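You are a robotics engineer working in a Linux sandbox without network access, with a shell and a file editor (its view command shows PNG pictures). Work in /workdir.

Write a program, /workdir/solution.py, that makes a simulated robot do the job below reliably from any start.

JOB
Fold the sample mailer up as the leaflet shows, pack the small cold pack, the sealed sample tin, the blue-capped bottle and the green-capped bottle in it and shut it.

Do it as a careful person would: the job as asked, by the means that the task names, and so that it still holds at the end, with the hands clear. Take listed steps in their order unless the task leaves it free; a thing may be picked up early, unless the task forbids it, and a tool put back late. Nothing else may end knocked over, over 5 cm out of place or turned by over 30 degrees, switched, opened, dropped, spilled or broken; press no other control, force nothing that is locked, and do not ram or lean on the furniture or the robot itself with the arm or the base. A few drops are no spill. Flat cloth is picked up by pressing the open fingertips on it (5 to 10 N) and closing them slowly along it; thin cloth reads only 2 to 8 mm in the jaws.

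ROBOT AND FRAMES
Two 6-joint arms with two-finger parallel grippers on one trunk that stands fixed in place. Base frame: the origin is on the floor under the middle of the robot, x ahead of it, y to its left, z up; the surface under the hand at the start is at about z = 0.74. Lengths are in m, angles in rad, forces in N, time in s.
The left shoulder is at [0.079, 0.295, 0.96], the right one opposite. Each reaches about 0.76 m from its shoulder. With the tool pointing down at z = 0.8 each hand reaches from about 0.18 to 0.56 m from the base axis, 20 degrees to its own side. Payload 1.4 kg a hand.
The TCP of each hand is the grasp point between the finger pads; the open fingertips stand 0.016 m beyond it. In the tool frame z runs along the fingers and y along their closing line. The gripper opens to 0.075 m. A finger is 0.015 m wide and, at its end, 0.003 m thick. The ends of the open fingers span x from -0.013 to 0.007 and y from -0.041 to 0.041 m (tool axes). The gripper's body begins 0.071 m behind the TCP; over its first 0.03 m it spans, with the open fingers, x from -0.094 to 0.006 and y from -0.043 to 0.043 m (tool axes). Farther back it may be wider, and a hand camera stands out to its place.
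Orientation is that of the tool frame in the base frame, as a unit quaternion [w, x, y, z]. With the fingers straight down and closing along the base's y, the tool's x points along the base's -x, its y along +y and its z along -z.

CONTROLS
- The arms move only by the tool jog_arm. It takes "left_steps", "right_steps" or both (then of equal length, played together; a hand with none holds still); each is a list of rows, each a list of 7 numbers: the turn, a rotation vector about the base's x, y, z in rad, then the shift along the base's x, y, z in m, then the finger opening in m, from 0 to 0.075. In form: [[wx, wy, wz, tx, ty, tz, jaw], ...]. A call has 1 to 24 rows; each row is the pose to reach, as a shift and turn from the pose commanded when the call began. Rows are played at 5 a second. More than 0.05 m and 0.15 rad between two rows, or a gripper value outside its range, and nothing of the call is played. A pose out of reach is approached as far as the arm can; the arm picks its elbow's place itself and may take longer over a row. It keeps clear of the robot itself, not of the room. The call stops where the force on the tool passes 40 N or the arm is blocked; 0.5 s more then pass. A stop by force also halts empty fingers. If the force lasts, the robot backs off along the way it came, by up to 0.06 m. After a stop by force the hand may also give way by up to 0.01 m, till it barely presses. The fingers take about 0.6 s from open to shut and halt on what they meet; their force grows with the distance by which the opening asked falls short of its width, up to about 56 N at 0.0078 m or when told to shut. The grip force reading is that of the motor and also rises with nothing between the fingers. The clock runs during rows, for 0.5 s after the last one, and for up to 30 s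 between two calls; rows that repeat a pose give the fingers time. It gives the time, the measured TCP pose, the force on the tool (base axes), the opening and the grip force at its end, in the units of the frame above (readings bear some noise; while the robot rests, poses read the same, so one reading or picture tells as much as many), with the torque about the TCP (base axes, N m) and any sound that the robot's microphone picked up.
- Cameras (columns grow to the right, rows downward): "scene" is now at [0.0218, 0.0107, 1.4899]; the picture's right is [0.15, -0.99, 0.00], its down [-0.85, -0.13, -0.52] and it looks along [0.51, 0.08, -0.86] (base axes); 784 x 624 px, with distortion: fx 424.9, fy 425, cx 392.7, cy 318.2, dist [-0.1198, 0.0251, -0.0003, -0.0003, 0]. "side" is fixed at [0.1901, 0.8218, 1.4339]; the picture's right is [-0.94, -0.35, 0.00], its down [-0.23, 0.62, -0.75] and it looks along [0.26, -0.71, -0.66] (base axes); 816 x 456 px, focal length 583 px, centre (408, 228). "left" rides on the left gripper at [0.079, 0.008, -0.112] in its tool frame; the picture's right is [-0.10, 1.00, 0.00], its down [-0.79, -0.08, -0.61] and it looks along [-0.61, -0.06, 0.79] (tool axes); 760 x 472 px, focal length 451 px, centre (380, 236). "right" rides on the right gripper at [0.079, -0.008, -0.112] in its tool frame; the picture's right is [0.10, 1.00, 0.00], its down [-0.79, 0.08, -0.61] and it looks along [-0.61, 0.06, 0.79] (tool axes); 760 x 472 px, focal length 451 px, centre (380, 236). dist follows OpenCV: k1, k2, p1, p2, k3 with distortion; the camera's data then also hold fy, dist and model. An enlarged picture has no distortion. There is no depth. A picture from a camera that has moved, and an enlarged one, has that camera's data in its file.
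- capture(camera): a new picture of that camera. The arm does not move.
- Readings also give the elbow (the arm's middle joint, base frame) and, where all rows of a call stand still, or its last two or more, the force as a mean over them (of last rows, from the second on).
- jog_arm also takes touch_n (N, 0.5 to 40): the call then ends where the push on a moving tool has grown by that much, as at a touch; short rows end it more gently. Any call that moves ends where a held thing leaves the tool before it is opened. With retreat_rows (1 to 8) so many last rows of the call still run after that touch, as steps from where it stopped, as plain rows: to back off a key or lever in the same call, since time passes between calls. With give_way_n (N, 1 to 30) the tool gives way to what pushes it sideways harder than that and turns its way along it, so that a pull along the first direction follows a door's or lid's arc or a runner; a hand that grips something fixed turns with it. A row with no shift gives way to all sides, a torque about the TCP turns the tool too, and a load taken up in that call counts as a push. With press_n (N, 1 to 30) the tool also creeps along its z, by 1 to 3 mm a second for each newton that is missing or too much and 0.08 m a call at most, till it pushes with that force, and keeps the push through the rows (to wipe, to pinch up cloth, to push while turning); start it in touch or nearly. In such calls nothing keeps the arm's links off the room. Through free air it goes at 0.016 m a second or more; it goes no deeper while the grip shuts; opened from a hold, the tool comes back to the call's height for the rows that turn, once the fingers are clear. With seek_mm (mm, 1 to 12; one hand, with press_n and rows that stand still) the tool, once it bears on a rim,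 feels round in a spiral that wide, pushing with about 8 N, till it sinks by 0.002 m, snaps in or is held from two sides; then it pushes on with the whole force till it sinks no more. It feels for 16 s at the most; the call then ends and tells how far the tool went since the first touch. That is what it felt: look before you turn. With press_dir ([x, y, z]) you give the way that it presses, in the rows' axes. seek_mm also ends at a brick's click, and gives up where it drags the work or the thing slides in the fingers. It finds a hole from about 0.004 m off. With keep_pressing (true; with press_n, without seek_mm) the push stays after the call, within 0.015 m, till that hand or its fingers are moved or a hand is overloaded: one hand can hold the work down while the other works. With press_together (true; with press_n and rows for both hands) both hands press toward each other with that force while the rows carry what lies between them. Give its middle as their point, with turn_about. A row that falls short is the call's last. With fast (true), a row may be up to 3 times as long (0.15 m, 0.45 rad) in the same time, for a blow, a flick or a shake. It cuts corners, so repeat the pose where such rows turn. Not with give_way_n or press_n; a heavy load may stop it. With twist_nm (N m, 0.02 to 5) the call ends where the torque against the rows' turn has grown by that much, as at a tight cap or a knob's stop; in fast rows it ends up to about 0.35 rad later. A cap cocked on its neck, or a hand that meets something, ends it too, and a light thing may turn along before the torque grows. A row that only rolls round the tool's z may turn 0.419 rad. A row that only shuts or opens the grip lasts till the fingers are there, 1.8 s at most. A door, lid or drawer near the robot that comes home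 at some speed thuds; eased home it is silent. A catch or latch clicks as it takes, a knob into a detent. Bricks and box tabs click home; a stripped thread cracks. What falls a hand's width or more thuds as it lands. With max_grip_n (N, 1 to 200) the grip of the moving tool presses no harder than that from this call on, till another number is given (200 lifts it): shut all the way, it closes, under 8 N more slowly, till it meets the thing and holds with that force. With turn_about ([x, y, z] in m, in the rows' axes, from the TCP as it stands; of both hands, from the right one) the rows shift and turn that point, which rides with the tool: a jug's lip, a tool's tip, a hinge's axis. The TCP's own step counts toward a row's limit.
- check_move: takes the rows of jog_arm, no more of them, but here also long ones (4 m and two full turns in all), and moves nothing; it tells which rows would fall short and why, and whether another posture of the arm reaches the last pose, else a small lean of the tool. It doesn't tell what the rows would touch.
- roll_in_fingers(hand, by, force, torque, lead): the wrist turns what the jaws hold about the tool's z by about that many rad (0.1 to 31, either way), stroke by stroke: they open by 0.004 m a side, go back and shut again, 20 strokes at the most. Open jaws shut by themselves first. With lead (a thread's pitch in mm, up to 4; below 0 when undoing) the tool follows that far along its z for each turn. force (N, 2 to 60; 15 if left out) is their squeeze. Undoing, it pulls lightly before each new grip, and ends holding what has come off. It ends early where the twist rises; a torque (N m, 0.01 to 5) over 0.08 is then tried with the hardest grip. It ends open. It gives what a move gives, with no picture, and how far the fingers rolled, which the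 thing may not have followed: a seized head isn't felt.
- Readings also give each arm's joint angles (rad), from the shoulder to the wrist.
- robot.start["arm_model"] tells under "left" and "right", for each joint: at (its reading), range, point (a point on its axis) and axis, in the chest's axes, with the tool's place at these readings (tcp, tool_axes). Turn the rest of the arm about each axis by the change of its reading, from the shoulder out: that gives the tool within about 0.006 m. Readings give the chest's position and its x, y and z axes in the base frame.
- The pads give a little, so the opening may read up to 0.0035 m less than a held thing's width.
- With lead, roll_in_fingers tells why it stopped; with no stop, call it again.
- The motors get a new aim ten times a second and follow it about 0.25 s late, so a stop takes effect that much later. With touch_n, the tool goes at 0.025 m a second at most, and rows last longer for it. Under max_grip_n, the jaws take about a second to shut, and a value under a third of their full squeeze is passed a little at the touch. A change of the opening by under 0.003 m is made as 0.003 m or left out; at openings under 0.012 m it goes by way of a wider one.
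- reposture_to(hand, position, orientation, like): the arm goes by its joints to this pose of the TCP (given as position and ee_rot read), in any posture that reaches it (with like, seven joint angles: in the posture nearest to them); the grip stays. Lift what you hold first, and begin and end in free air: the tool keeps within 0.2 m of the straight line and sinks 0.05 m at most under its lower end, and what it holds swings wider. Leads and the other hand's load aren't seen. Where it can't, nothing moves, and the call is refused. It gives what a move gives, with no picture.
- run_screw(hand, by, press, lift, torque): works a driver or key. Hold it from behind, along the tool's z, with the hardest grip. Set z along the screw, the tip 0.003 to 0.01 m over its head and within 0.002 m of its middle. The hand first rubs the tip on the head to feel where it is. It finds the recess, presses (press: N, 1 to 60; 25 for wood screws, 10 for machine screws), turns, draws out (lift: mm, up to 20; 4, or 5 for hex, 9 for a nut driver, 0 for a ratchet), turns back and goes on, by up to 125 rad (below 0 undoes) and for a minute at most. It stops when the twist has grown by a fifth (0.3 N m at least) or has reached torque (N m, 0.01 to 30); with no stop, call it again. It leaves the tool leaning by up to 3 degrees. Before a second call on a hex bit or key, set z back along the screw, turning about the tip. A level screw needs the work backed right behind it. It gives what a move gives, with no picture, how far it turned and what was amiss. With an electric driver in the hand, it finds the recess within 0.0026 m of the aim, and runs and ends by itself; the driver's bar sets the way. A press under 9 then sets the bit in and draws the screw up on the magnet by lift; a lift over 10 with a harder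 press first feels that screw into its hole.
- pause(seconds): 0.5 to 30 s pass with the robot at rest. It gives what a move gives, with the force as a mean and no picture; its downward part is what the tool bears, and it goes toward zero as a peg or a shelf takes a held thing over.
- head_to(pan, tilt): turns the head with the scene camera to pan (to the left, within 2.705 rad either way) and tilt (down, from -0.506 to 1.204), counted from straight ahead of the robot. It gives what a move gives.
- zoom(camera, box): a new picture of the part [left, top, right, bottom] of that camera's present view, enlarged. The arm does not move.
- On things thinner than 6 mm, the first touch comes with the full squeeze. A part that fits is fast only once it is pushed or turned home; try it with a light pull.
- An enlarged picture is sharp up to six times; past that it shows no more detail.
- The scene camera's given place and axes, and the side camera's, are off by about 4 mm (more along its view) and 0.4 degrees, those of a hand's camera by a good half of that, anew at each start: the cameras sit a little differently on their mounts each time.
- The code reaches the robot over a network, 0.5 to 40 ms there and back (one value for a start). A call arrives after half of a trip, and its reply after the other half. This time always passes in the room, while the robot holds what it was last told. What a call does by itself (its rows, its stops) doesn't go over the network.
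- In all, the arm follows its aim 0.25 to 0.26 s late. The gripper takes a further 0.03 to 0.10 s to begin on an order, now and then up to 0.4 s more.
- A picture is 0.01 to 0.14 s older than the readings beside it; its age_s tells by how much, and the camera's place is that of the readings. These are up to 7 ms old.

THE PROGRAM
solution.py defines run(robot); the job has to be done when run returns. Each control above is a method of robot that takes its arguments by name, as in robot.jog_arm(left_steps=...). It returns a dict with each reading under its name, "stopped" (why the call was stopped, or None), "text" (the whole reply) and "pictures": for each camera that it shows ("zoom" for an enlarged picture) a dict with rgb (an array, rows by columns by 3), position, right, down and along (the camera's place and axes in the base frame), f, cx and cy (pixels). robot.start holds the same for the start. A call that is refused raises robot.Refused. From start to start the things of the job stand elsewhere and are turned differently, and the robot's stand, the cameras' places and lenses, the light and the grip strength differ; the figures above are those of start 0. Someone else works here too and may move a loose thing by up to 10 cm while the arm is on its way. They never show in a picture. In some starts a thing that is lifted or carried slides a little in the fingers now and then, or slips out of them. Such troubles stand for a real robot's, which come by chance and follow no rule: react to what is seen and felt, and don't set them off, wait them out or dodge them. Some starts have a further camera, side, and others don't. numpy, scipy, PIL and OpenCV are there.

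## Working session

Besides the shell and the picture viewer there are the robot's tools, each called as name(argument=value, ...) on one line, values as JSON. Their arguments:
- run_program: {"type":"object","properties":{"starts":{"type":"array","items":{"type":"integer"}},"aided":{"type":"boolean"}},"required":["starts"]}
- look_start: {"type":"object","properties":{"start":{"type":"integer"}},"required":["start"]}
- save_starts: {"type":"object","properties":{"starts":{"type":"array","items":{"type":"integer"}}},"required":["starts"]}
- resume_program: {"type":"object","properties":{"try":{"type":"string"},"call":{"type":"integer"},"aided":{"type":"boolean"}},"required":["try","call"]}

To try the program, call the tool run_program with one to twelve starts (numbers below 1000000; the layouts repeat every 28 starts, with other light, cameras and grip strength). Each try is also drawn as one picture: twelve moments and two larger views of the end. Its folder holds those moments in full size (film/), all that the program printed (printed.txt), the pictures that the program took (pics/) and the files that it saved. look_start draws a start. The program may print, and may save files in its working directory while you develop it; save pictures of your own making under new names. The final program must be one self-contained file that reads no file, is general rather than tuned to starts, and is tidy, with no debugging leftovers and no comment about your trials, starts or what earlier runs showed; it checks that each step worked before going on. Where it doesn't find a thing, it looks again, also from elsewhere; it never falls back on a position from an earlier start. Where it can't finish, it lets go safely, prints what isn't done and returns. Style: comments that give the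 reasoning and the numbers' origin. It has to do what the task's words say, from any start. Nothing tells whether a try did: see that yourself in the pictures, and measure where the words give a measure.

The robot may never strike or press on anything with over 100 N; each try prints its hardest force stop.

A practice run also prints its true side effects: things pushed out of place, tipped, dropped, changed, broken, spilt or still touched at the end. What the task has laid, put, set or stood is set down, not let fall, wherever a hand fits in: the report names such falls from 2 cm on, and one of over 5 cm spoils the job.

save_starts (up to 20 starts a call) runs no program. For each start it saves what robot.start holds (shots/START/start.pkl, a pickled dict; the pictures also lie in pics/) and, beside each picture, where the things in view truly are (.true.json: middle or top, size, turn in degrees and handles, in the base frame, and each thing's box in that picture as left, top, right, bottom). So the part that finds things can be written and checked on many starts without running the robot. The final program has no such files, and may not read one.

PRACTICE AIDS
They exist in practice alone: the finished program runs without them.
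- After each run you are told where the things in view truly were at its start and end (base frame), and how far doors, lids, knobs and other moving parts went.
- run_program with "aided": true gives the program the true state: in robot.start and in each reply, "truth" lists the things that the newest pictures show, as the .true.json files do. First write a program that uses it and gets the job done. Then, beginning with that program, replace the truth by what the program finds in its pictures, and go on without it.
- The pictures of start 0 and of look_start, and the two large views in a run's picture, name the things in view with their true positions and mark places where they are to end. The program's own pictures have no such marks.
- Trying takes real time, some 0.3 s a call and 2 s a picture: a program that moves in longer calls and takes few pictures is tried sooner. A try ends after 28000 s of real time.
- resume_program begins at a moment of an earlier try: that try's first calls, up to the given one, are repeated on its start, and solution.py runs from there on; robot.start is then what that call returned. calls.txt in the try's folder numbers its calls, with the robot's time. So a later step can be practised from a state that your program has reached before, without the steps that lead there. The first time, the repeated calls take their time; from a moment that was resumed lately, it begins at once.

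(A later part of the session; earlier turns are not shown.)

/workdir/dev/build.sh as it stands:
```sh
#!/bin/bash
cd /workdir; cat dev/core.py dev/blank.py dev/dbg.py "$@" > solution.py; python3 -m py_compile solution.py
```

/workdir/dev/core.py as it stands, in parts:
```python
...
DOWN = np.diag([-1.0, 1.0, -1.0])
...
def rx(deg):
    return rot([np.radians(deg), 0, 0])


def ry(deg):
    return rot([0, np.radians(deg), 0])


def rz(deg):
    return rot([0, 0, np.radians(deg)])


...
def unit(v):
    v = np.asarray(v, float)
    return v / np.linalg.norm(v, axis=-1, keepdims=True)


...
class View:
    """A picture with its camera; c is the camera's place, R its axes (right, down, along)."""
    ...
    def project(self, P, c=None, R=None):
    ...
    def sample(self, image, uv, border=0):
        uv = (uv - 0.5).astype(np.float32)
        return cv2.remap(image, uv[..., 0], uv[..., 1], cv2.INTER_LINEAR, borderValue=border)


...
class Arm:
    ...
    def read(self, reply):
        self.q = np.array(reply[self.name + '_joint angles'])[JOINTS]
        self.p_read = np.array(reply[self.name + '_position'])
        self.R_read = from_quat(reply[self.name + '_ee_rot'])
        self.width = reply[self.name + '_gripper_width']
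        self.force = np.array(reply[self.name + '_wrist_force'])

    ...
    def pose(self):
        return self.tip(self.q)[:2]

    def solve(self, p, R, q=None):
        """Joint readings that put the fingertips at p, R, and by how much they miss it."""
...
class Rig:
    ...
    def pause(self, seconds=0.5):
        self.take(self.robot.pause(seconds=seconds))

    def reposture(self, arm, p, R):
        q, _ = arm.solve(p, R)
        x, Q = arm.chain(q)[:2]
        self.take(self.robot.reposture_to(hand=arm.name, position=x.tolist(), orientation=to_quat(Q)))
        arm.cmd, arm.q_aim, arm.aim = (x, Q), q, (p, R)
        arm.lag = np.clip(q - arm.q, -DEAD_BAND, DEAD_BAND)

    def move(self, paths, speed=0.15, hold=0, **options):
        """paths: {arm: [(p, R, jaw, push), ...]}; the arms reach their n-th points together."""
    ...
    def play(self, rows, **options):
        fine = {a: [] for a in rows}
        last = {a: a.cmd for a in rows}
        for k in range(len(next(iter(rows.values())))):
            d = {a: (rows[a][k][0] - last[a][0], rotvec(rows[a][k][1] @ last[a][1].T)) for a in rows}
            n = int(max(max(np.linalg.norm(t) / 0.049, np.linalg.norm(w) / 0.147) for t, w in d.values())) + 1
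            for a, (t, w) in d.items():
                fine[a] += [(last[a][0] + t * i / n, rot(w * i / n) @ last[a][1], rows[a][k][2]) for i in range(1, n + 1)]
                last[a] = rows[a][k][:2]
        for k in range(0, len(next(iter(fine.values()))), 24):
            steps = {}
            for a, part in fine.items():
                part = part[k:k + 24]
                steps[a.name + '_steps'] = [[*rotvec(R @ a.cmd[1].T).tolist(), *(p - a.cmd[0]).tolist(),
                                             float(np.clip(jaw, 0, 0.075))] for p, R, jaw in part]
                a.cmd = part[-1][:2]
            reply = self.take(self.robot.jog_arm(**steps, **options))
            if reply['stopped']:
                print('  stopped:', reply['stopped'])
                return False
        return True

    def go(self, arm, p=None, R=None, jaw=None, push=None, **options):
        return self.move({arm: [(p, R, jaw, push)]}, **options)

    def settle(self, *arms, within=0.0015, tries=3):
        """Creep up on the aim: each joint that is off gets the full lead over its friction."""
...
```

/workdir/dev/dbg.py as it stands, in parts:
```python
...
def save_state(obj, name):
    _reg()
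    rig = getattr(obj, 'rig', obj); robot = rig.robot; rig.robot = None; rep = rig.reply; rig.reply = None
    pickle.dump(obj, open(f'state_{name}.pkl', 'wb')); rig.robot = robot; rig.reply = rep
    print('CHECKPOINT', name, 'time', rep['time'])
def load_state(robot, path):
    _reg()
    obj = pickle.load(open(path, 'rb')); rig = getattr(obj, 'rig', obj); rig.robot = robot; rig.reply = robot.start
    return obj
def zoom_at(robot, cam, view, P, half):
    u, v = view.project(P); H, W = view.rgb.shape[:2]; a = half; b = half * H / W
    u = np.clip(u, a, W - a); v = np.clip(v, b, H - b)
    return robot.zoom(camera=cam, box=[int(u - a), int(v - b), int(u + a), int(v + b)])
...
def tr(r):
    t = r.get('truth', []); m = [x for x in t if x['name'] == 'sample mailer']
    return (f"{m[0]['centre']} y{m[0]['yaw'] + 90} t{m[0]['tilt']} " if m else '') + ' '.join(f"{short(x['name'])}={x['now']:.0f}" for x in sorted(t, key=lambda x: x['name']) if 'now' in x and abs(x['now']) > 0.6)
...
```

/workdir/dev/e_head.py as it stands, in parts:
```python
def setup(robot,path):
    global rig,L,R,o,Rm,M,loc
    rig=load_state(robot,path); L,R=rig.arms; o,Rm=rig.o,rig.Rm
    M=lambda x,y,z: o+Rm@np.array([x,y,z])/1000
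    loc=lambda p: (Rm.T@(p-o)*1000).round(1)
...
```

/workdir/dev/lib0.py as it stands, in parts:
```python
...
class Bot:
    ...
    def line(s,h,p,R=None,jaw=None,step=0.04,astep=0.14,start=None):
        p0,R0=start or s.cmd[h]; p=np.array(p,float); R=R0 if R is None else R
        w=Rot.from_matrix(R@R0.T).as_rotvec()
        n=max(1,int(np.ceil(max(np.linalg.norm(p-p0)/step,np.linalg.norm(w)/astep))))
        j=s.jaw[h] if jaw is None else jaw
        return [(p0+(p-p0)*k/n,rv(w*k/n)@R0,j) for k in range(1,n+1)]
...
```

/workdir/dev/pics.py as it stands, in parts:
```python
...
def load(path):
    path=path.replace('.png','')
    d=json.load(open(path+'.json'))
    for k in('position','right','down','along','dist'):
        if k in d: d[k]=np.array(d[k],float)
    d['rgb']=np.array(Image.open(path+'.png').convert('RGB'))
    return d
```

View /tmp/m.png

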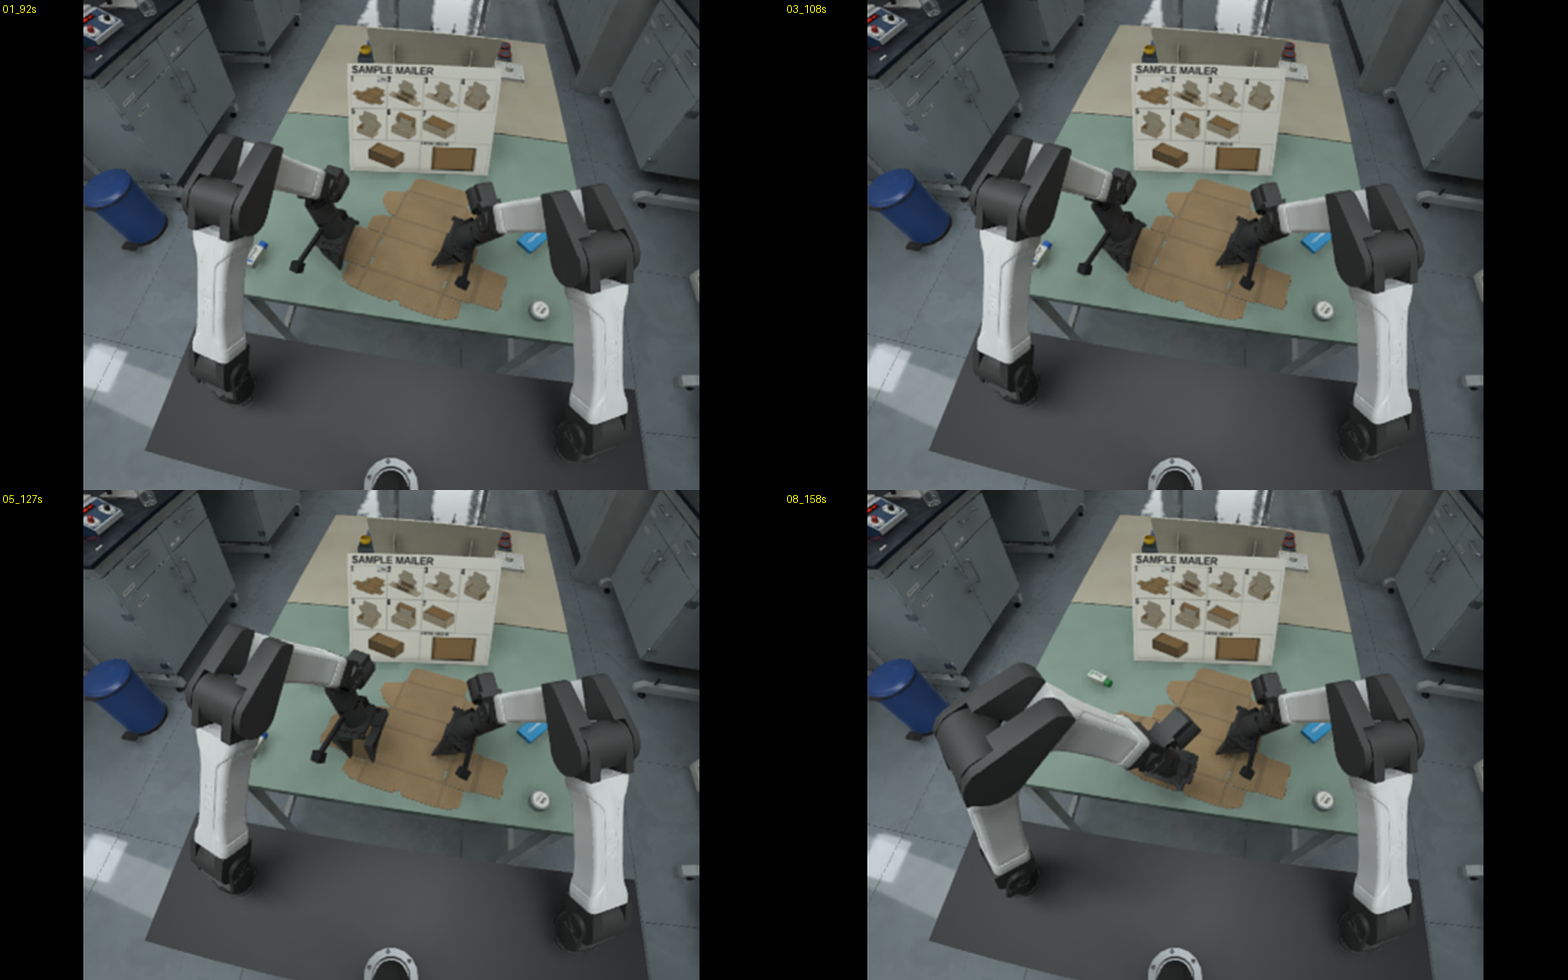

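```bash
cd /workdir && grep -h -E "reply:|stopped" runs/*/printed.txt | sed 's/[0-9.]\+/N/g' | cut -c1-420 | sort | uniq -c | sort -rn | head -20; grep -h -i -E "out of reach" runs/*/printed.txt | head -5 | cut -c1-700; head -5 runs/011_start0/calls.txt | cut -c1-300; sed -n 1,12p runs/003_start0/printed.txt | cut -c1-300
```

```text
     23   reply: stops so far: N, the hardest at N N
      2   stopped: stopped in row N (left hand): the force on the tool passed its limit at N N (the readings are from after the stop); the commanded pose is now the measured one
      2   reply: stopped in row N (left hand): the force on the tool passed its limit at N N (the readings are from after the stop); the commanded pose is now the measured one
      1 {'stopped': None, 'text': 'time: N\nleft_position: [N, N, N]\nleft_ee_rot: [-N, N, N, N]\nleft_wrist_force: [N, N, N]\nleft_torque: [-N, -N, -N]\nleft_gripper_width: N\nleft_gripper_force: N\nleft_joint angles: [N, N, N, N, N, N, N]\nleft_elbow: [N, N, N]\nright_position: [N, -N, N]\nright_ee_rot: [N, -N, N, N]\nright_wrist_force: [N, -N, N]\nright_torque: [N, -N, -N]\nright_gripper_width: N\nright_gripper_force: N\n
      1 {'stopped': None, 'text': 'N times; it has an f, cx and cy of its own', 'N times; it has an f, cx and cy of its own': '', 'truth': [{'name': 'sample mailer', 'centre': [N, N, N], 'size': [N, N, N], 'yaw': -N, 'tilt': N, 'foot_top_z': [N, N]}, {'name': 'small cold pack', 'centre': [N, -N, N], 'size': [N, N, N], 'yaw': -N, 'tilt': N, 'foot_top_z': [N, N]}, {'name': 'sample mailer inside', 'top': [N, N, N], 'size': [N, 
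      1 {'stopped': None, 'text': "time: N\nleft_position: [N, N, N]\nleft_ee_rot: [-N, -N, N, N]\nleft_wrist_force: [-N, -N, -N]\nleft_torque: [N, -N, N]\nleft_gripper_width: N\nleft_gripper_force: N\nleft_joint angles: [-N, N, N, N, N, N, -N]\nleft_elbow: [N, N, N]\nright_position: [N, -N, N]\nright_ee_rot: [N, N, N, -N]\nright_wrist_force: [-N, N, -N]\nright_torque: [-N, -N, -N]\nright_gripper_width: N\nright_gripper_forc
1 1.2 s reposture_to
2 2.5 s reposture_to
3 4.7 s jog_arm
4 5.6 s jog_arm
5 6.5 s jog_arm
/workdir/runs/003_start0 ['.link', 'solution.py', 'printed.txt', 'pics'] True 2
 left t 2.4 p [0.3293 0.4192 0.9992] err [-0.7 -0.8 -0.8] rot [ 0.3 -0.2  0.3] F [-1.2, -0.4, -0.7] w 0.0751 q [-0.361, 0.241, 0.0, 1.478, 1.417, 1.576, -0.354]
 right t 2.4 p [ 0.2986 -0.4208  0.9998] err [-1.4 -0.8 -0.2] rot [-1.  -0.3 -0.3] F [-3.1, 2.2, -2.4] w 0.0751 q [-0.398, 0.126, 0.0, 1.613, 1.393, 1.585, -0.393]
time: 2.4
left_position: [0.3293, 0.4192, 0.9992]
left_ee_rot: [0.002, -0.003, 1.0, 0.003]
left_wrist_force: [-1.2, -0.4, -0.7]
left_torque: [0.02, -0.04, 0.06]
left_gripper_width: 0.0751
left_gripper_force: 0.0
left_joint angles: [-0.361, 0.241, 0.0, 1.478, 1.417, 1.576, -0.354]
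left_elbow: [0.1369, 0.3289, 1.216]
```

```bash
cd /workdir && cat > dev/x.py <<'E'
def run(robot):
    setup(robot,'/workdir/runs/007_start0/state_cal.pkl')
    out=[]
    v=rig.scene
    p=np.array([0.33,0.03,0.98])
    along=unit(p+[0,0.08,0]-v.c); z=unit(np.cross(along,[1,0,0.])); z*=-np.sign(z[1])
    up=np.cross(z,along)
    for name,Q in (('y',np.c_[np.cross(along,z),along,z]),('-y',np.c_[np.cross(-along,z),-along,z]),('x',np.c_[-along,np.cross(z,-along),z]),('-x',np.c_[along,np.cross(z,along),z])):
        q,miss=L.solve(p,Q,np.array([0.3,0.5,1.5,0,1.5,0.]))
        print(name,q,miss)
        if miss>0.005: continue
        L.q_aim=q
        rig.reposture(L,p,Q)
        for jaw in ((0.0,0.075) if 'x' in name else (0.0,)):
            rig.go(L,jaw=jaw,hold=4); rig.pause()
            r=zoom_at(robot,'scene',v,p-0.1*z,125)
            out.append((name,jaw,r['pictures']['zoom'],L.pose(),L.q.copy()))
    pickle.dump(out,open('g.pkl','wb'))
    print(r['text'])
E
dev/build.sh dev/e_head.py dev/x.py
```

```text
(no output)
```

resume_program(try="runs/007_start0", call=66, aided=true)

```text
start 0: the program ran to its end; ended at 102 s after 18 calls; force stops 0; side effects: none; picture: runs/013_start0/film.png
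truly, at the start (base frame, m): sample mailer middle [0.434, 0.024, 0.741], turned -102.0 degrees; small cold pack middle [0.553, -0.292, 0.749], turned -42.0 degrees; sample mailer inside top [0.438, 0.023, 0.743], turned -102.0 degrees; sealed sample tin middle [0.346, -0.294, 0.751], turned 144.0 degrees; blue-capped bottle middle [0.389, 0.423, 0.753], turned -12.0 degrees; green-capped bottle middle [0.626, 0.329, 0.753], turned -111.0 degrees; sample mailer right front ear middle [0.324, -0.079, 0.741], turned to -0.0 degrees (shut 90.0, open 0.0); sample mailer left front ear middle [0.377, 0.163, 0.741], turned to -0.0 degrees (shut 90.0, open 0.0); sample mailer right outer wall middle [0.405, -0.109, 0.741], turned to -0.0 degrees (shut 90.0, open 0.0); sample mailer right wall top middle [0.397, -0.144, 0.741], turned to 0.0 degrees (shut 90.0, open 0.0); sample mailer right inner wall middle [0.39, -0.179, 0.741], turned to 0.0 degrees (shut 90.0, open 0.0); sample mailer front wall middle [0.35, 0.042, 0.741], turned to 0.0 degrees (shut 90.0, open 0.0); sample mailer left wall top middle [0.47, 0.192, 0.741], turned to 0.0 degrees (shut 90.0, open 0.0); sample mailer left outer wall middle [0.463, 0.157, 0.741], turned to -0.0 degrees (shut 90.0, open 0.0); sample mailer left inner wall middle [0.478, 0.226, 0.741], turned to 0.0 degrees (shut 90.0, open 0.0); sample mailer right back ear middle [0.49, -0.115, 0.741], turned to 0.0 degrees (shut 90.0, open 0.0)
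truly, at the end (base frame, m): sample mailer middle [0.434, 0.024, 0.741], turned -102.0 degrees; small cold pack middle [0.553, -0.292, 0.749], turned -42.0 degrees; sample mailer inside top [0.438, 0.023, 0.743], turned -102.0 degrees; sealed sample tin middle [0.346, -0.294, 0.751], turned 144.0 degrees; blue-capped bottle middle [0.389, 0.423, 0.753], turned -12.0 degrees; green-capped bottle middle [0.626, 0.329, 0.753], turned -111.0 degrees; sample mailer front wall middle [0.35, 0.042, 0.741], turned to 0.0 degrees (shut 90.0, open 0.0); sample mailer right inner wall middle [0.39, -0.179, 0.741], turned to 0.0 degrees (shut 90.0, open 0.0); sample mailer right front ear middle [0.324, -0.079, 0.741], turned to -0.0 degrees (shut 90.0, open 0.0); sample mailer left front ear middle [0.377, 0.163, 0.741], turned to -0.0 degrees (shut 90.0, open 0.0); sample mailer right wall top middle [0.397, -0.144, 0.741], turned to 0.0 degrees (shut 90.0, open 0.0); sample mailer right outer wall middle [0.405, -0.109, 0.741], turned to -0.0 degrees (shut 90.0, open 0.0); sample mailer left outer wall middle [0.463, 0.157, 0.741], turned to -0.0 degrees (shut 90.0, open 0.0); sample mailer back wall middle [0.518, 0.005, 0.741], turned to -0.0 degrees (shut 90.0, open 0.0); sample mailer left wall top middle [0.47, 0.192, 0.741], turned to 0.0 degrees (shut 90.0, open 0.0); sample mailer right back ear middle [0.49, -0.115, 0.741], turned to 0.0 degrees (shut 90.0, open 0.0)
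truly, parts that move: sample mailer right front ear turns from 90 (shut) to 0 (open) degrees: -0 at the start, -0 to -0 on the way, -0 at the end; sample mailer left front ear turns from 90 (shut) to 0 (open) degrees: -0 at the start, -0 to -0 on the way, -0 at the end; sample mailer right outer wall turns from 90 (shut) to 0 (open) degrees: -0 at the start, -0 to -0 on the way, -0 at the end; sample mailer right wall top turns from 90 (shut) to 0 (open) degrees: 0 at the start, 0 to 0 on the way, 0 at the end; sample mailer right inner wall turns from 90 (shut) to 0 (open) degrees: 0 at the start, 0 to 0 on the way, 0 at the end; sample mailer front wall turns from 90 (shut) to 0 (open) degrees: 0 at the start, 0 to 0 on the way, 0 at the end; sample mailer left wall top turns from 90 (shut) to 0 (open) degrees: 0 at the start, 0 to 0 on the way, 0 at the end; sample mailer left outer wall turns from 90 (shut) to 0 (open) degrees: -0 at the start, -0 to -0 on the way, -0 at the end
y [ 0.2908  0.194   2.2058 -0.1539  0.3555  0.4435] 1.3526331513474152e-05
-y [ 0.3346  0.3956  2.6973 -1.4759  0.3164 -1.9995] 0.021955064528304355
x [ 0.2706  0.2971  2.367  -0.3827  0.339   1.9776] 5.678622759189082e-06
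-x [ 0.3589 -0.0459  2.4232 -0.2245  0.4136 -1.0275] 2.5998054418922006e-05
3.06 times; it has an f, cx and cy of its own
```

```bash
cd /workdir && cat > /tmp/g.py <<'E'
import sys,pickle,numpy as np,cv2
exec(open('dev/core.py').read())
out=pickle.load(open('runs/013_start0/g.pkl','rb'))
ims=[]
for name,jaw,pic,(p,R),q in out:
    v=View(pic)
    # rectify onto the tool plane
    a=np.arange(-130,130,0.5)/1000; b=np.arange(-260,30,0.5)/1000
    A,B=np.meshgrid(a,b)
    if 'y' in name: P=p+A[...,None]*R[:,0]+B[...,None]*R[:,2]
    else: P=p+A[...,None]*R[:,1]+B[...,None]*R[:,2]+(0 if name=='-x' and 0 else 0)*R[:,0]
    im=v.sample(v.rgb,v.project(P))
    im=(255*(im/255.)**0.55).astype(np.uint8)
    for t in range(-120,130,20):
        cv2.line(im,(2*(t+130),0),(2*(t+130),579),(255,0,0) if t==0 else (0,120,255),1); cv2.putText(im,str(t),(2*(t+130)-10,575),0,0.35,(255,255,0))
    for t in range(-240,30,20):
        cv2.line(im,(0,2*(t+260)),(519,2*(t+260)),(255,0,0) if t==0 else (0,120,255),1); cv2.putText(im,str(t),(0,2*(t+260)),0,0.35,(255,255,0))
    base=v.sample(v.rgb,v.project(P)); base=(255*(base/255.)**0.55).astype(np.uint8)
    im=cv2.addWeighted(im,0.5,base,0.5,0)
    cv2.putText(im,f'{name} {jaw}',(40,20),0,0.6,(255,255,0))
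    ims.append(im)
ims.append(np.zeros_like(ims[0]))
cv2.imwrite('/tmp/m.png',np.vstack([np.hstack(ims[:3]),np.hstack(ims[3:6])])[...,::-1])
E
python3 /tmp/g.py
```

```text
(no output)
```

View /tmp/m.png

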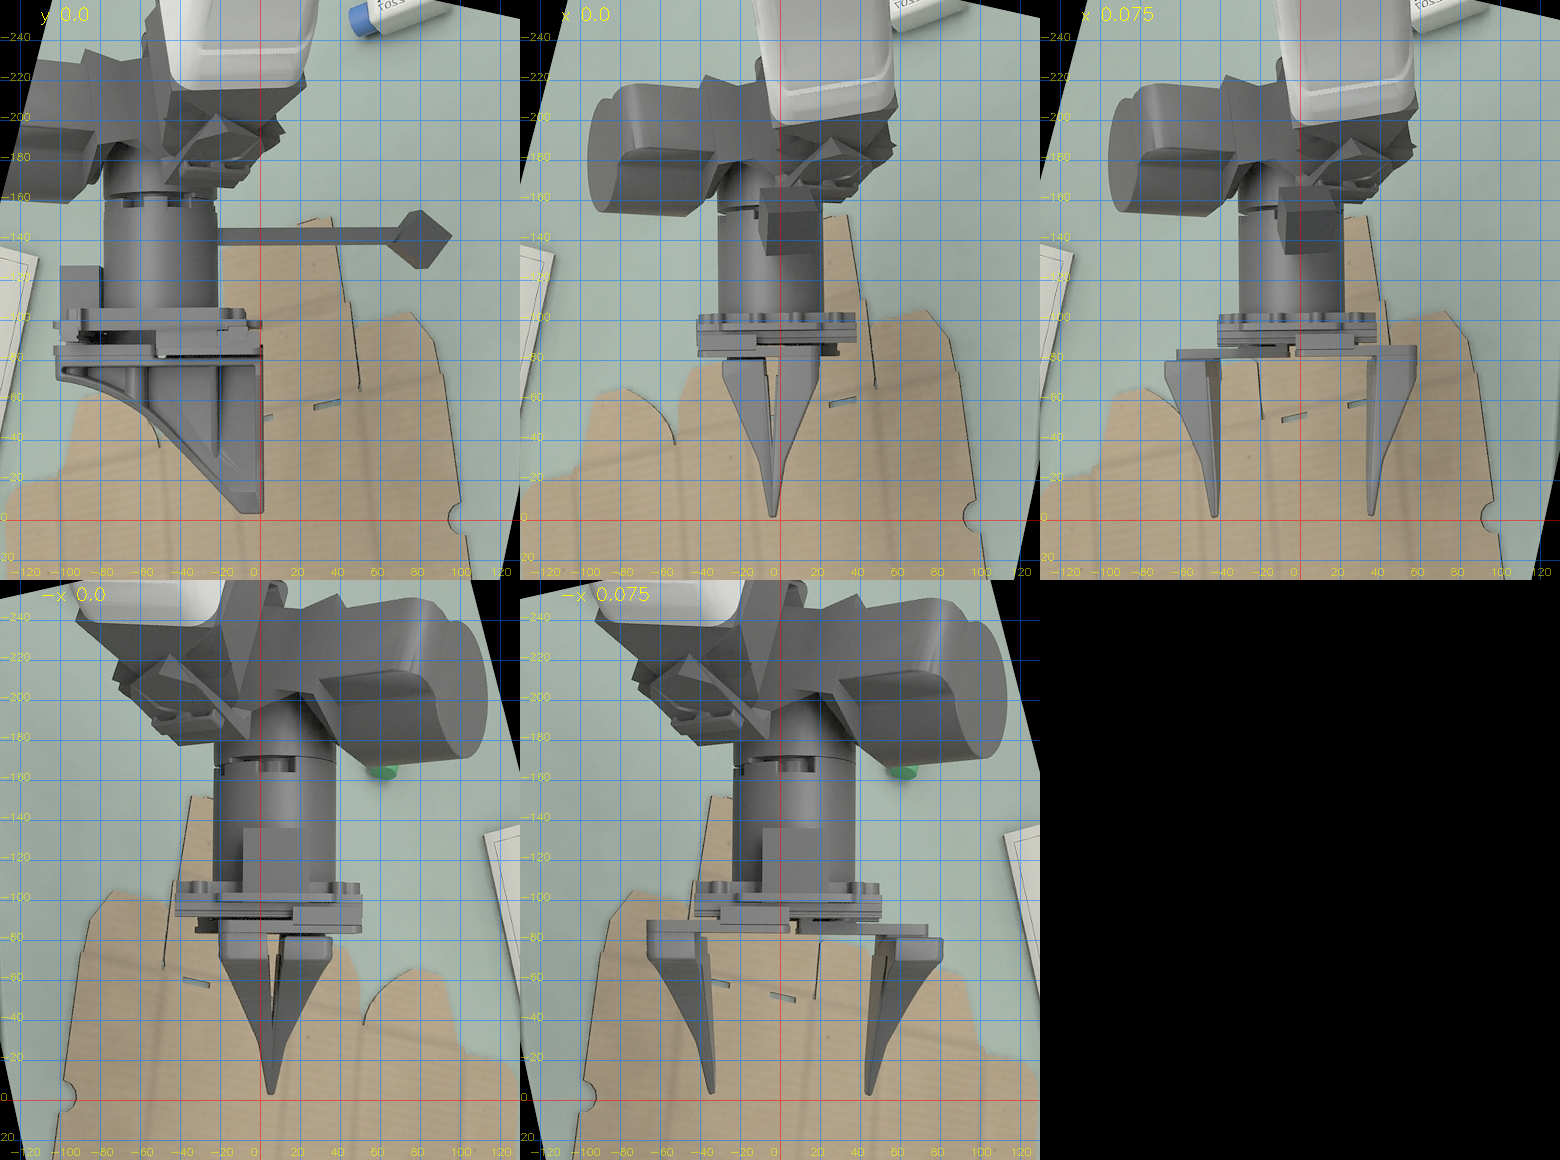

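```bash
cd /workdir
python3 - <<'E'
s=open('dev/core.py').read()
s=s.replace("""            if reply['stopped']:
                print('  stopped:', reply['stopped'])
                return False
""","""            if reply['stopped']:
                print('  stopped:', reply['stopped'], [(a.q.round(2), a.force) for a in rows])
                for a in rows:
                    a.cmd, a.q_aim, a.aim, a.push = (a.p_read, a.R_read), a.q.copy(), a.pose(), np.zeros(3)
                return False
""")
open('dev/core.py','w').write(s)
E
cat > dev/e_head.py <<'E'
def setup(robot,path):
    global rig,L,R
    rig=load_state(robot,path); L,R=rig.arms
def M(x,y,z): return rig.o+rig.Rm@np.array([x,y,z])/1000
def loc(p): return (rig.Rm.T@(p-rig.o)*1000).round(1)
def H(a,yaw=0,out=0,back=0): return rig.Rm@rx(-a.side*out)@ry(-back)@rz(-a.side*yaw)@DOWN
def F(x,y,z): return rig.Rm@np.array([x,y,z],float)
def look(tag,cam='side',at=(0,0,30),half=150,upd=False):
    if cam in('left','right'): r=rig.robot.capture(camera=cam)
    else: r=zoom_at(rig.robot,cam,rig.sidev if cam=='side' else rig.scene,M(*at),half)
    print(tag,'L',loc(L.pose()[0]),'R',loc(R.pose()[0]),tr(r))
    if upd:
        t=[t for t in r['truth'] if t['name']=='sample mailer'][0]
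        rig.o=np.array([*t['centre'][:2],0.74]); rig.Rm=rz(t['yaw']+90)
    return r
def ang(r,name):
    v=[x['now'] for x in r['truth'] if x['name']=='sample mailer '+name]
    return v[0] if v else None
E
cat > dev/x.py <<'E'
def run(robot):
    setup(robot,'/workdir/runs/007_start0/state_cal.pkl')
    Q=H(R,90,20,15*0)
    rig.go(R,M(0,-30,40),Q,0.07); rig.settle(R)
    rig.go(R,M(0,-30,3),push=[0,0,-8],speed=0.05,hold=2)
    look('pressed','scene',half=200,upd=False)
    rig.o=np.array([0.385,0,0.74]); rig.Rm=rz(0)
    rig.go(R,M(0,-30,3),H(R,90,20),push=[0,0,-8],speed=0.04,hold=2)
    look('dragged','scene',half=200)
    rig.go(R,M(0,-30,3),H(R,90,20),push=[-4,-2,-8],speed=0.04,hold=2)
    look('dragged','scene',half=200)
    rig.go(R,M(0,-30,3),H(R,90,20),push=[-7,-3,-8],speed=0.04,hold=2)
    look('dragged','scene',half=200,upd=True)
    rig.go(R,M(0,-30,3),H(R,90,20),push=[0,0,-8],speed=0.04,hold=2)
    rig.go(R,M(0,-30,40))
    look('up','scene',half=200,upd=True)
    save_state(rig,'drag')
E
dev/build.sh dev/e_head.py dev/x.py
```

```text
(no output)
```

resume_program(try="runs/007_start0", call=66, aided=true)

```text
start 0: the program ran to its end; ended at 98 s after 14 calls; force stops 0; side effects: none; picture: runs/014_start0/film.png
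truly, at the start (base frame, m): sample mailer middle [0.434, 0.024, 0.741], turned -102.0 degrees; small cold pack middle [0.553, -0.292, 0.749], turned -42.0 degrees; sample mailer inside top [0.438, 0.023, 0.743], turned -102.0 degrees; sealed sample tin middle [0.346, -0.294, 0.751], turned 144.0 degrees; blue-capped bottle middle [0.389, 0.423, 0.753], turned -12.0 degrees; green-capped bottle middle [0.626, 0.329, 0.753], turned -111.0 degrees; sample mailer right front ear middle [0.324, -0.079, 0.741], turned to -0.0 degrees (shut 90.0, open 0.0); sample mailer left front ear middle [0.377, 0.163, 0.741], turned to -0.0 degrees (shut 90.0, open 0.0); sample mailer right outer wall middle [0.405, -0.109, 0.741], turned to -0.0 degrees (shut 90.0, open 0.0); sample mailer right wall top middle [0.397, -0.144, 0.741], turned to 0.0 degrees (shut 90.0, open 0.0); sample mailer right inner wall middle [0.39, -0.179, 0.741], turned to 0.0 degrees (shut 90.0, open 0.0); sample mailer front wall middle [0.35, 0.042, 0.741], turned to 0.0 degrees (shut 90.0, open 0.0); sample mailer left wall top middle [0.47, 0.192, 0.741], turned to 0.0 degrees (shut 90.0, open 0.0); sample mailer left outer wall middle [0.463, 0.157, 0.741], turned to -0.0 degrees (shut 90.0, open 0.0); sample mailer left inner wall middle [0.478, 0.226, 0.741], turned to 0.0 degrees (shut 90.0, open 0.0); sample mailer right back ear middle [0.49, -0.115, 0.741], turned to 0.0 degrees (shut 90.0, open 0.0)
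truly, at the end (base frame, m): sample mailer middle [0.41, 0.011, 0.742], turned -102.0 degrees; sample mailer inside top [0.414, 0.01, 0.743], turned -102.0 degrees; sealed sample tin middle [0.346, -0.294, 0.751], turned 144.0 degrees; blue-capped bottle middle [0.389, 0.423, 0.753], turned -12.0 degrees; green-capped bottle middle [0.626, 0.329, 0.753], turned -111.0 degrees; sample mailer front wall middle [0.325, 0.028, 0.742], turned to 0.2 degrees (shut 90.0, open 0.0); sample mailer back wall middle [0.495, -0.006, 0.741], turned to 0.0 degrees (shut 90.0, open 0.0); sample mailer right outer wall middle [0.383, -0.122, 0.742], turned to 0.1 degrees (shut 90.0, open 0.0); sample mailer right front ear middle [0.302, -0.093, 0.742], turned to 0.0 degrees (shut 90.0, open 0.0); sample mailer right back ear middle [0.468, -0.127, 0.742], turned to 0.0 degrees (shut 90.0, open 0.0); sample mailer right wall top middle [0.375, -0.157, 0.742], turned to -0.0 degrees (shut 90.0, open 0.0); sample mailer left outer wall middle [0.437, 0.144, 0.742], turned to -0.0 degrees (shut 90.0, open 0.0); sample mailer right inner wall middle [0.368, -0.192, 0.742], turned to -0.0 degrees (shut 90.0, open 0.0); sample mailer left front ear middle [0.351, 0.149, 0.742], turned to 0.0 degrees (shut 90.0, open 0.0); sample mailer lid middle [0.578, -0.023, 0.742], turned to 0.0 degrees (shut 90.0, open 0.0); sample mailer left back ear middle [0.518, 0.115, 0.742], turned to 0.1 degrees (shut 90.0, open 0.0)
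truly, parts that move: sample mailer right front ear turns from 90 (shut) to 0 (open) degrees: -0 at the start, -0 to -0 on the way, 0 at the end; sample mailer left front ear turns from 90 (shut) to 0 (open) degrees: -0 at the start, -0 to -0 on the way, 0 at the end; sample mailer right outer wall turns from 90 (shut) to 0 (open) degrees: -0 at the start, -0 to 0.1 on the way, 0.1 at the end; sample mailer right wall top turns from 90 (shut) to 0 (open) degrees: 0 at the start, 0 to 0 on the way, -0 at the end; sample mailer right inner wall turns from 90 (shut) to 0 (open) degrees: 0 at the start, 0 to 0 on the way, -0 at the end; sample mailer front wall turns from 90 (shut) to 0 (open) degrees: 0 at the start, 0 to 0.2 on the way, 0.2 at the end; sample mailer left wall top turns from 90 (shut) to 0 (open) degrees: 0 at the start, 0 to 0 on the way, 0 at the end; sample mailer left outer wall turns from 90 (shut) to 0 (open) degrees: -0 at the start, -0 to 0.1 on the way, -0 at the end
pressed L [-170.2  309.3  160. ] R [-10.7 -41.8   4.1] [0.434, 0.024, 0.741] y-12.0 t0 
dragged L [-53.2 362.  160. ] R [ 14.6 -18.2   7.6] [0.424, 0.018, 0.742] y-12.0 t0 
dragged L [-53.2 362.  160. ] R [ -5.8 -29.6   4. ] [0.412, 0.012, 0.741] y-12.0 t0 
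dragged L [-53.2 362.  160. ] R [-10.9 -32.3   4.3] [0.408, 0.011, 0.741] y-12.0 t0 
up L [-147.8  328.   159.4] R [ -2.4 -28.3  38.7] [0.41, 0.011, 0.742] y-12.0 t0 
CHECKPOINT drag time 97.9
```

```bash
cd /workdir && tail -3 runs/014_start0/calls.txt; cat > dev/x.py <<'E'
def run(robot):
    setup(robot,'/workdir/runs/014_start0/state_drag.pkl')
    def tp(tag):
        r=robot.zoom(camera='scene',box=[300,250,500,410]); return tr(r)[:30]
    print(tp(''))
    sg=1
    for name,Q,jaw,N,y0 in (('closed vert',H(R,90,0),0,5,-30),('open vert',H(R,90,0),0.07,5,-30),('closed out20',H(R,90,20),0,5,-30),('closed back20',H(R,90,0,20),0,5,-30),('closed in15',H(R,90,-15,15),0,5,-30),('closed vert',H(R,90,0),0,12,-30),('closed vert',H(R,90,0),0,2,-30),('table',H(R,90,0),0,8,-280)):
        x0=-20 if y0>-100 else 40
        rig.go(R,M(x0,y0,30),Q,jaw); rig.go(R,M(x0,y0,5)); rig.settle(R)
        rig.go(R,M(x0,y0,2 if y0>-100 else -1),speed=0.03)
        rig.go(R,push=[0,0,-N],hold=3); p0=loc(R.pose()[0]); f0=R.force
        rig.go(R,M(x0,y0+sg*60,2 if y0>-100 else -1),push=[0,0,-N],speed=0.03,hold=2); p1=loc(R.pose()[0]); f1=R.force
        print(name,N,sg,p0,p1,f0,f1,tp(''))
        rig.go(R,M(*p1[:2],3)); rig.go(R,M(*p1[:2],30)); sg=-sg
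E
dev/build.sh dev/e_head.py dev/x.py
```

```text
78 96.8 s jog_arm
79 97.9 s jog_arm
80 97.9 s zoom
```

resume_program(try="runs/014_start0", call=80, aided=true)

```text
start 0: the program ran to its end; ended at 187 s after 82 calls; force stops 0; side effects: none; picture: runs/015_start0/film.png
truly, at the start (base frame, m): sample mailer middle [0.434, 0.024, 0.741], turned -102.0 degrees; small cold pack middle [0.553, -0.292, 0.749], turned -42.0 degrees; sample mailer inside top [0.438, 0.023, 0.743], turned -102.0 degrees; sealed sample tin middle [0.346, -0.294, 0.751], turned 144.0 degrees; blue-capped bottle middle [0.389, 0.423, 0.753], turned -12.0 degrees; green-capped bottle middle [0.626, 0.329, 0.753], turned -111.0 degrees; sample mailer right front ear middle [0.324, -0.079, 0.741], turned to -0.0 degrees (shut 90.0, open 0.0); sample mailer left front ear middle [0.377, 0.163, 0.741], turned to -0.0 degrees (shut 90.0, open 0.0); sample mailer right outer wall middle [0.405, -0.109, 0.741], turned to -0.0 degrees (shut 90.0, open 0.0); sample mailer right wall top middle [0.397, -0.144, 0.741], turned to 0.0 degrees (shut 90.0, open 0.0); sample mailer right inner wall middle [0.39, -0.179, 0.741], turned to 0.0 degrees (shut 90.0, open 0.0); sample mailer front wall middle [0.35, 0.042, 0.741], turned to 0.0 degrees (shut 90.0, open 0.0); sample mailer left wall top middle [0.47, 0.192, 0.741], turned to 0.0 degrees (shut 90.0, open 0.0); sample mailer left outer wall middle [0.463, 0.157, 0.741], turned to -0.0 degrees (shut 90.0, open 0.0); sample mailer left inner wall middle [0.478, 0.226, 0.741], turned to 0.0 degrees (shut 90.0, open 0.0); sample mailer right back ear middle [0.49, -0.115, 0.741], turned to 0.0 degrees (shut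 90.0, open 0.0)
truly, at the end (base frame, m): sample mailer middle [0.43, 0.041, 0.741], turned -104.0 degrees; small cold pack middle [0.553, -0.292, 0.749], turned -42.0 degrees; sample mailer inside top [0.434, 0.04, 0.743], turned -104.0 degrees; sealed sample tin middle [0.346, -0.294, 0.751], turned 144.0 degrees; blue-capped bottle middle [0.389, 0.423, 0.753], turned -12.0 degrees; green-capped bottle middle [0.626, 0.329, 0.753], turned -111.0 degrees; sample mailer right inner wall middle [0.381, -0.16, 0.742], turned to -0.0 degrees (shut 90.0, open 0.0); sample mailer right wall top middle [0.389, -0.126, 0.742], turned to -0.0 degrees (shut 90.0, open 0.0); sample mailer right outer wall middle [0.398, -0.091, 0.742], turned to 0.0 degrees (shut 90.0, open 0.0); sample mailer right back ear middle [0.483, -0.099, 0.742], turned to 0.1 degrees (shut 90.0, open 0.0); sample mailer right front ear middle [0.318, -0.059, 0.742], turned to 0.0 degrees (shut 90.0, open 0.0); sample mailer right lid wing middle [0.569, -0.112, 0.742], turned to 0.1 degrees (shut 90.0, open 0.0); sample mailer left front ear middle [0.376, 0.181, 0.742], turned to 0.0 degrees (shut 90.0, open 0.0); sample mailer left inner wall middle [0.479, 0.242, 0.742], turned to 0.0 degrees (shut 90.0, open 0.0); sample mailer left wall top middle [0.471, 0.208, 0.742], turned to -0.0 degrees (shut 90.0, open 0.0); sample mailer left outer wall middle [0.462, 0.173, 0.742], turned to 0.0 degrees (shut 90.0, open 0.0)
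truly, parts that move: sample mailer right front ear turns from 90 (shut) to 0 (open) degrees: -0 at the start, -0 to -0 on the way, 0 at the end; sample mailer left front ear turns from 90 (shut) to 0 (open) degrees: -0 at the start, -0 to -0 on the way, 0 at the end; sample mailer right outer wall turns from 90 (shut) to 0 (open) degrees: -0 at the start, -0 to 0.2 on the way, 0 at the end; sample mailer right wall top turns from 90 (shut) to 0 (open) degrees: 0 at the start, 0 to 0 on the way, -0 at the end; sample mailer right inner wall turns from 90 (shut) to 0 (open) degrees: 0 at the start, 0 to 0 on the way, -0 at the end; sample mailer front wall turns from 90 (shut) to 0 (open) degrees: 0 at the start, 0 to 0.2 on the way, 0.1 at the end; sample mailer left wall top turns from 90 (shut) to 0 (open) degrees: 0 at the start, 0 to 0 on the way, -0 at the end; sample mailer left outer wall turns from 90 (shut) to 0 (open) degrees: -0 at the start, -0 to 0.1 on the way, 0 at the end
[0.41, 0.011, 0.742] y-12.0 t0
closed vert 5 1 [-20.4 -31.    3. ] [-20.2   7.1   3.3] [0.4 0.4 7.8] [-2.8 -4.5  3.9] [0.416, 0.035, 0.741] y-13.0 t
open vert 5 -1 [-21.  -30.2   2.6] [-18.8 -67.6   3.4] [0.1 0.5 7.8] [2.6 3.7 4.2] [0.409, 0.009, 0.741] y-11.0 t
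closed out20 5 1 [-22.2 -30.7   4.2] [-19.8  -4.5   3.1] [-0.8  0.3 13.9] [-2.4 -6.6 12.2] [0.416, 0.026, 0.741] y-12.0 t
closed back20 5 -1 [-20.3 -29.8   2.3] [-16.2 -67.    3.8] [ 0.2 -0.5  9. ] [0.8 2.9 2.6] [0.413, -0.003, 0.741] y-10.0 
closed in15 5 1 [-18.5 -27.3   3.7] [-20.2  13.4   4.9] [-0.7 -1.2  8.1] [-2.6 -6.8  5.4] [0.42, 0.026, 0.741] y-12.0 t0
closed vert 12 -1 [-22.1 -30.3   1.2] [-15.  -50.2   3. ] [-1.5 -1.3 14.5] [1.5 5.2 8.4] [0.422, 0.014, 0.741] y-11.0 t
closed vert 2 1 [-20.  -30.6   2.9] [-18.   15.9   3.4] [-2.1 -1.9  4.9] [-2.3 -4.4  3.2] [0.43, 0.041, 0.741] y-14.0 t0
table 8 -1 [  39.  -278.4    0.4] [  42.3 -285.9    2.8] [-0.5  0.5 12.6] [ 1.3 11.6 11.1] [0.43, 0.041, 0.741] y-14.0 t0
```

```bash
cd /workdir
cat >> dev/e_head.py <<'E'
def press(a,x,y,Q,N=10,jaw=0.0):
    rig.go(a,M(x,y,40),Q,jaw); rig.go(a,M(x,y,6)); rig.settle(a); rig.go(a,M(x,y,2),speed=0.03); rig.go(a,push=[0,0,-N],hold=1)
def peek(name):
    r=rig.robot.zoom(camera=L.name,box=[230,60,530,246]); return ang(r,name)
E
cat > dev/x.py <<'E'
def run(robot):
    setup(robot,'/workdir/runs/014_start0/state_drag.pkl')
    press(R,10,20,H(R,90,40,-5),10)
    for back,jaw,f,dn in ((15,0.04,8,3),(25,0.03,8,3),(15,0.04,12,3),(8,0.06,8,3),(15,0.04,5,2)):
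        Q=H(L,90,0,back); n=F(-1,0,0)
        sy=np.sign(Q[:,1]@n); oy=np.array([0,sy*jaw/2,0]); off=Q@oy
        P=lambda r,z: M(-54-r,25,z)-off
        def fin():
            p=loc(L.pose()[0]+L.pose()[1]@oy); return np.array([-54-p[0],p[2]]).round(1)
        rig.go(L,P(80,40),Q,jaw); rig.go(L,P(70,5)); rig.settle(L)
        rig.go(L,P(69,-1),speed=0.02,hold=1); log=[fin()]
        rig.go(L,P(64,-1),push=-2*n+[0,0,-dn],speed=0.02,hold=1); log.append(fin())
        rig.move({L:[(P(62,0),None,None,-f*n+[0,0,-dn])],R:[(None,None,None,0.5*f*n+[0,0,-10])]},speed=0.005,hold=2); log+=[fin(),L.force,peek('front wall')]
        for z in (3,7,12,20,30):
            rig.move({L:[(P(np.sqrt(62*62-z*z),z),None,None,-f*n)],R:[(None,None,None,0.5*f*n+[0,0,-10])]},speed=0.015); log+=[fin(),peek('front wall')]
        rig.move({L:[(P(85,30),)],R:[(None,None,None,[0,0,-10])]})
        print(back,jaw,f,dn,*log)
        r=look('rel','scene',upd=True)
        if ang(r,'front wall')>3:
            rig.go(L,P(80,70)); rig.go(L,M(-105,40,70),jaw=0); rig.go(L,M(-110,40,2),speed=0.05); rig.go(L,push=[0,0,-5],hold=5); rig.go(L,M(-110,40,3)); rig.go(L,M(-110,40,50))
            look('flattened','scene',upd=True)
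E
dev/build.sh dev/e_head.py dev/x.py
```

```text
(no output)
```

resume_program(try="runs/014_start0", call=80, aided=true)

```text
start 0: the program ran to its end; ended at 182 s after 108 calls; force stops 1, the hardest at 48 N; side effects: ml box is still touched; picture: runs/016_start0/film.png
truly, at the start (base frame, m): sample mailer middle [0.434, 0.024, 0.741], turned -102.0 degrees; small cold pack middle [0.553, -0.292, 0.749], turned -42.0 degrees; sample mailer inside top [0.438, 0.023, 0.743], turned -102.0 degrees; sealed sample tin middle [0.346, -0.294, 0.751], turned 144.0 degrees; blue-capped bottle middle [0.389, 0.423, 0.753], turned -12.0 degrees; green-capped bottle middle [0.626, 0.329, 0.753], turned -111.0 degrees; sample mailer right front ear middle [0.324, -0.079, 0.741], turned to -0.0 degrees (shut 90.0, open 0.0); sample mailer left front ear middle [0.377, 0.163, 0.741], turned to -0.0 degrees (shut 90.0, open 0.0); sample mailer right outer wall middle [0.405, -0.109, 0.741], turned to -0.0 degrees (shut 90.0, open 0.0); sample mailer right wall top middle [0.397, -0.144, 0.741], turned to 0.0 degrees (shut 90.0, open 0.0); sample mailer right inner wall middle [0.39, -0.179, 0.741], turned to 0.0 degrees (shut 90.0, open 0.0); sample mailer front wall middle [0.35, 0.042, 0.741], turned to 0.0 degrees (shut 90.0, open 0.0); sample mailer left wall top middle [0.47, 0.192, 0.741], turned to 0.0 degrees (shut 90.0, open 0.0); sample mailer left outer wall middle [0.463, 0.157, 0.741], turned to -0.0 degrees (shut 90.0, open 0.0); sample mailer left inner wall middle [0.478, 0.226, 0.741], turned to 0.0 degrees (shut 90.0, open 0.0); sample mailer right back ear middle [0.49, -0.115, 0.741], turned to 0.0 degrees (shut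 90.0, open 0.0)
truly, at the end (base frame, m): sample mailer middle [0.43, 0.017, 0.741], turned -103.0 degrees; small cold pack middle [0.553, -0.292, 0.749], turned -42.0 degrees; sample mailer inside top [0.434, 0.016, 0.743], turned -103.0 degrees; sealed sample tin middle [0.346, -0.294, 0.751], turned 144.0 degrees; blue-capped bottle middle [0.389, 0.423, 0.753], turned -12.0 degrees; green-capped bottle middle [0.626, 0.329, 0.753], turned -111.0 degrees; sample mailer back wall middle [0.515, -0.002, 0.741], turned to 0.0 degrees (shut 90.0, open 0.0); sample mailer front wall middle [0.346, 0.035, 0.742], turned to 0.2 degrees (shut 90.0, open 0.0); sample mailer right back ear middle [0.486, -0.123, 0.742], turned to 0.0 degrees (shut 90.0, open 0.0); sample mailer right outer wall middle [0.401, -0.116, 0.742], turned to 0.2 degrees (shut 90.0, open 0.0); sample mailer left front ear middle [0.374, 0.156, 0.742], turned to 0.1 degrees (shut 90.0, open 0.0); sample mailer lid middle [0.597, -0.02, 0.742], turned to 0.1 degrees (shut 90.0, open 0.0); sample mailer right wall top middle [0.393, -0.151, 0.742], turned to 0.0 degrees (shut 90.0, open 0.0); sample mailer right lid wing middle [0.572, -0.134, 0.742], turned to 0.0 degrees (shut 90.0, open 0.0); sample mailer left back ear middle [0.54, 0.119, 0.742], turned to 0.1 degrees (shut 90.0, open 0.0); sample mailer right front ear middle [0.32, -0.086, 0.742], turned to 0.1 degrees (shut 90.0, open 0.0)
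truly, parts that move: sample mailer right front ear turns from 90 (shut) to 0 (open) degrees: -0 at the start, -0 to 0.1 on the way, 0.1 at the end; sample mailer left front ear turns from 90 (shut) to 0 (open) degrees: -0 at the start, -0 to 0.1 on the way, 0.1 at the end; sample mailer right outer wall turns from 90 (shut) to 0 (open) degrees: -0 at the start, -0 to 0.9 on the way, 0.2 at the end; sample mailer right wall top turns from 90 (shut) to 0 (open) degrees: 0 at the start, 0 to 0 on the way, 0 at the end; sample mailer right inner wall turns from 90 (shut) to 0 (open) degrees: 0 at the start, 0 to 0 on the way, -0 at the end; sample mailer front wall turns from 90 (shut) to 0 (open) degrees: 0 at the start, 0 to 5.9 on the way, 0.2 at the end; sample mailer left wall top turns from 90 (shut) to 0 (open) degrees: 0 at the start, 0 to 0 on the way, -0 at the end; sample mailer left outer wall turns from 90 (shut) to 0 (open) degrees: -0 at the start, -0 to 0.7 on the way, 0.1 at the end
nd 0.0 rad)
  reply: left hand out of reach, approached as far as the arm can: row 2 (row 2: the arm would meet the other arm; short by 0.005 m and 0.0 rad)
  reply: left hand out of reach, approached as far as the arm can: row 2 (row 2: the arm would meet the other arm; short by 0.005 m and 0.0 rad)
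  reply: left hand out of reach, approached as far as the arm can: row 2 (row 2: the arm would meet the other arm; short by 0.005 m and 0.0 rad)
15 0.04 12 3 [76.6 -0.6] [75.5 -0.7] [73.6 -0.3] [-9.3  0.5 17.6] 0.5 [73.8 -0.3] 0.5 [73.8 -0.3] 0.5 [73.8 -0.3] 0.5 [73.6 -0.3] 0.5 [73.6 -0.3] 0.5
rel L [-117.8   38.     1.8] R [34.3 25.8  6.3] [0.427, 0.016, 0.741] y-12.0 t0 
  reply: stopped in row 2 (left hand): the force on the tool passed its limit at 48 N (the readings are from after the stop); the commanded pose is now the measured one
  stopped: stopped in row 2 (left hand): the force on the tool passed its limit at 48 N (the readings are from after the stop); the commanded pose is now the measured one [(array([ 0.87,  0.73,  1.81,  0.75,  1.74, -1.04]), array([-0.1,  2.1,  2.4]))]
  reply: the left forearm leant on something, up to 17 N
  reply: the left forearm leant on something, up to 21 N
  reply: the left forearm leant on something, up to 29 N
  reply: the left forearm leant on something, up to 29 N
  reply: the left forearm leant on something, up to 27 N
  reply: stopped in row 2 (left hand): the arm was blocked (forearm on the other arm); the commanded pose is now the measured one
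  stopped: stopped in row 2 (left hand): the arm was blocked (forearm on the other arm); the commanded pose is now the measured one [(array([ 0.85,  0.81,  1.59,  0.78,  1.83, -1.16]), array([-1. ,  1.2,  0.4])), (array([ 0.49,  0.79,  1.72,  0.02,  1.  , -0.63]), array([ 0.4,  0.1, -0.3]))]
  reply: the left forearm leant on something, up to 14 N
  reply: the left forearm leant on something, up to 8 N
  reply: the left forearm leant on something, up to 8 N
  reply: the left forearm leant on something, up to 9 N
8 0.06 8 3 [57.  13.5] [47.3 10.5] [23.9 10.5] [-9.7  6.3 -0.7] 0.0 [21.7 13.8] 0.0 [31.1 15.2] 0.0 [-20.7  47.4] 0.0 [-19.8  53.2] 0.0 [-16.9  58.9] 0.0
rel L [-49.3  10.8  74.8] R [ 47.3 -18.7   5.4] [0.429, 0.015, 0.741] y-12.0 t0 
15 0.04 5 2 [69.8 -0.2] [64.1 -0.2] [62.8  0.1] [-6.4  0.8  3. ] -0.0 [62.5  1.4] 1.1 [62.4  5.1] 2.5 [62.6  9.1] 3.4 [60.8 17.7] 4.5 [59.4 25.4] 5.9
rel L [-118.5   23.7   38.2] R [ 46.5 -17.6   5.1] [0.43, 0.017, 0.741] y-13.0 t0
```

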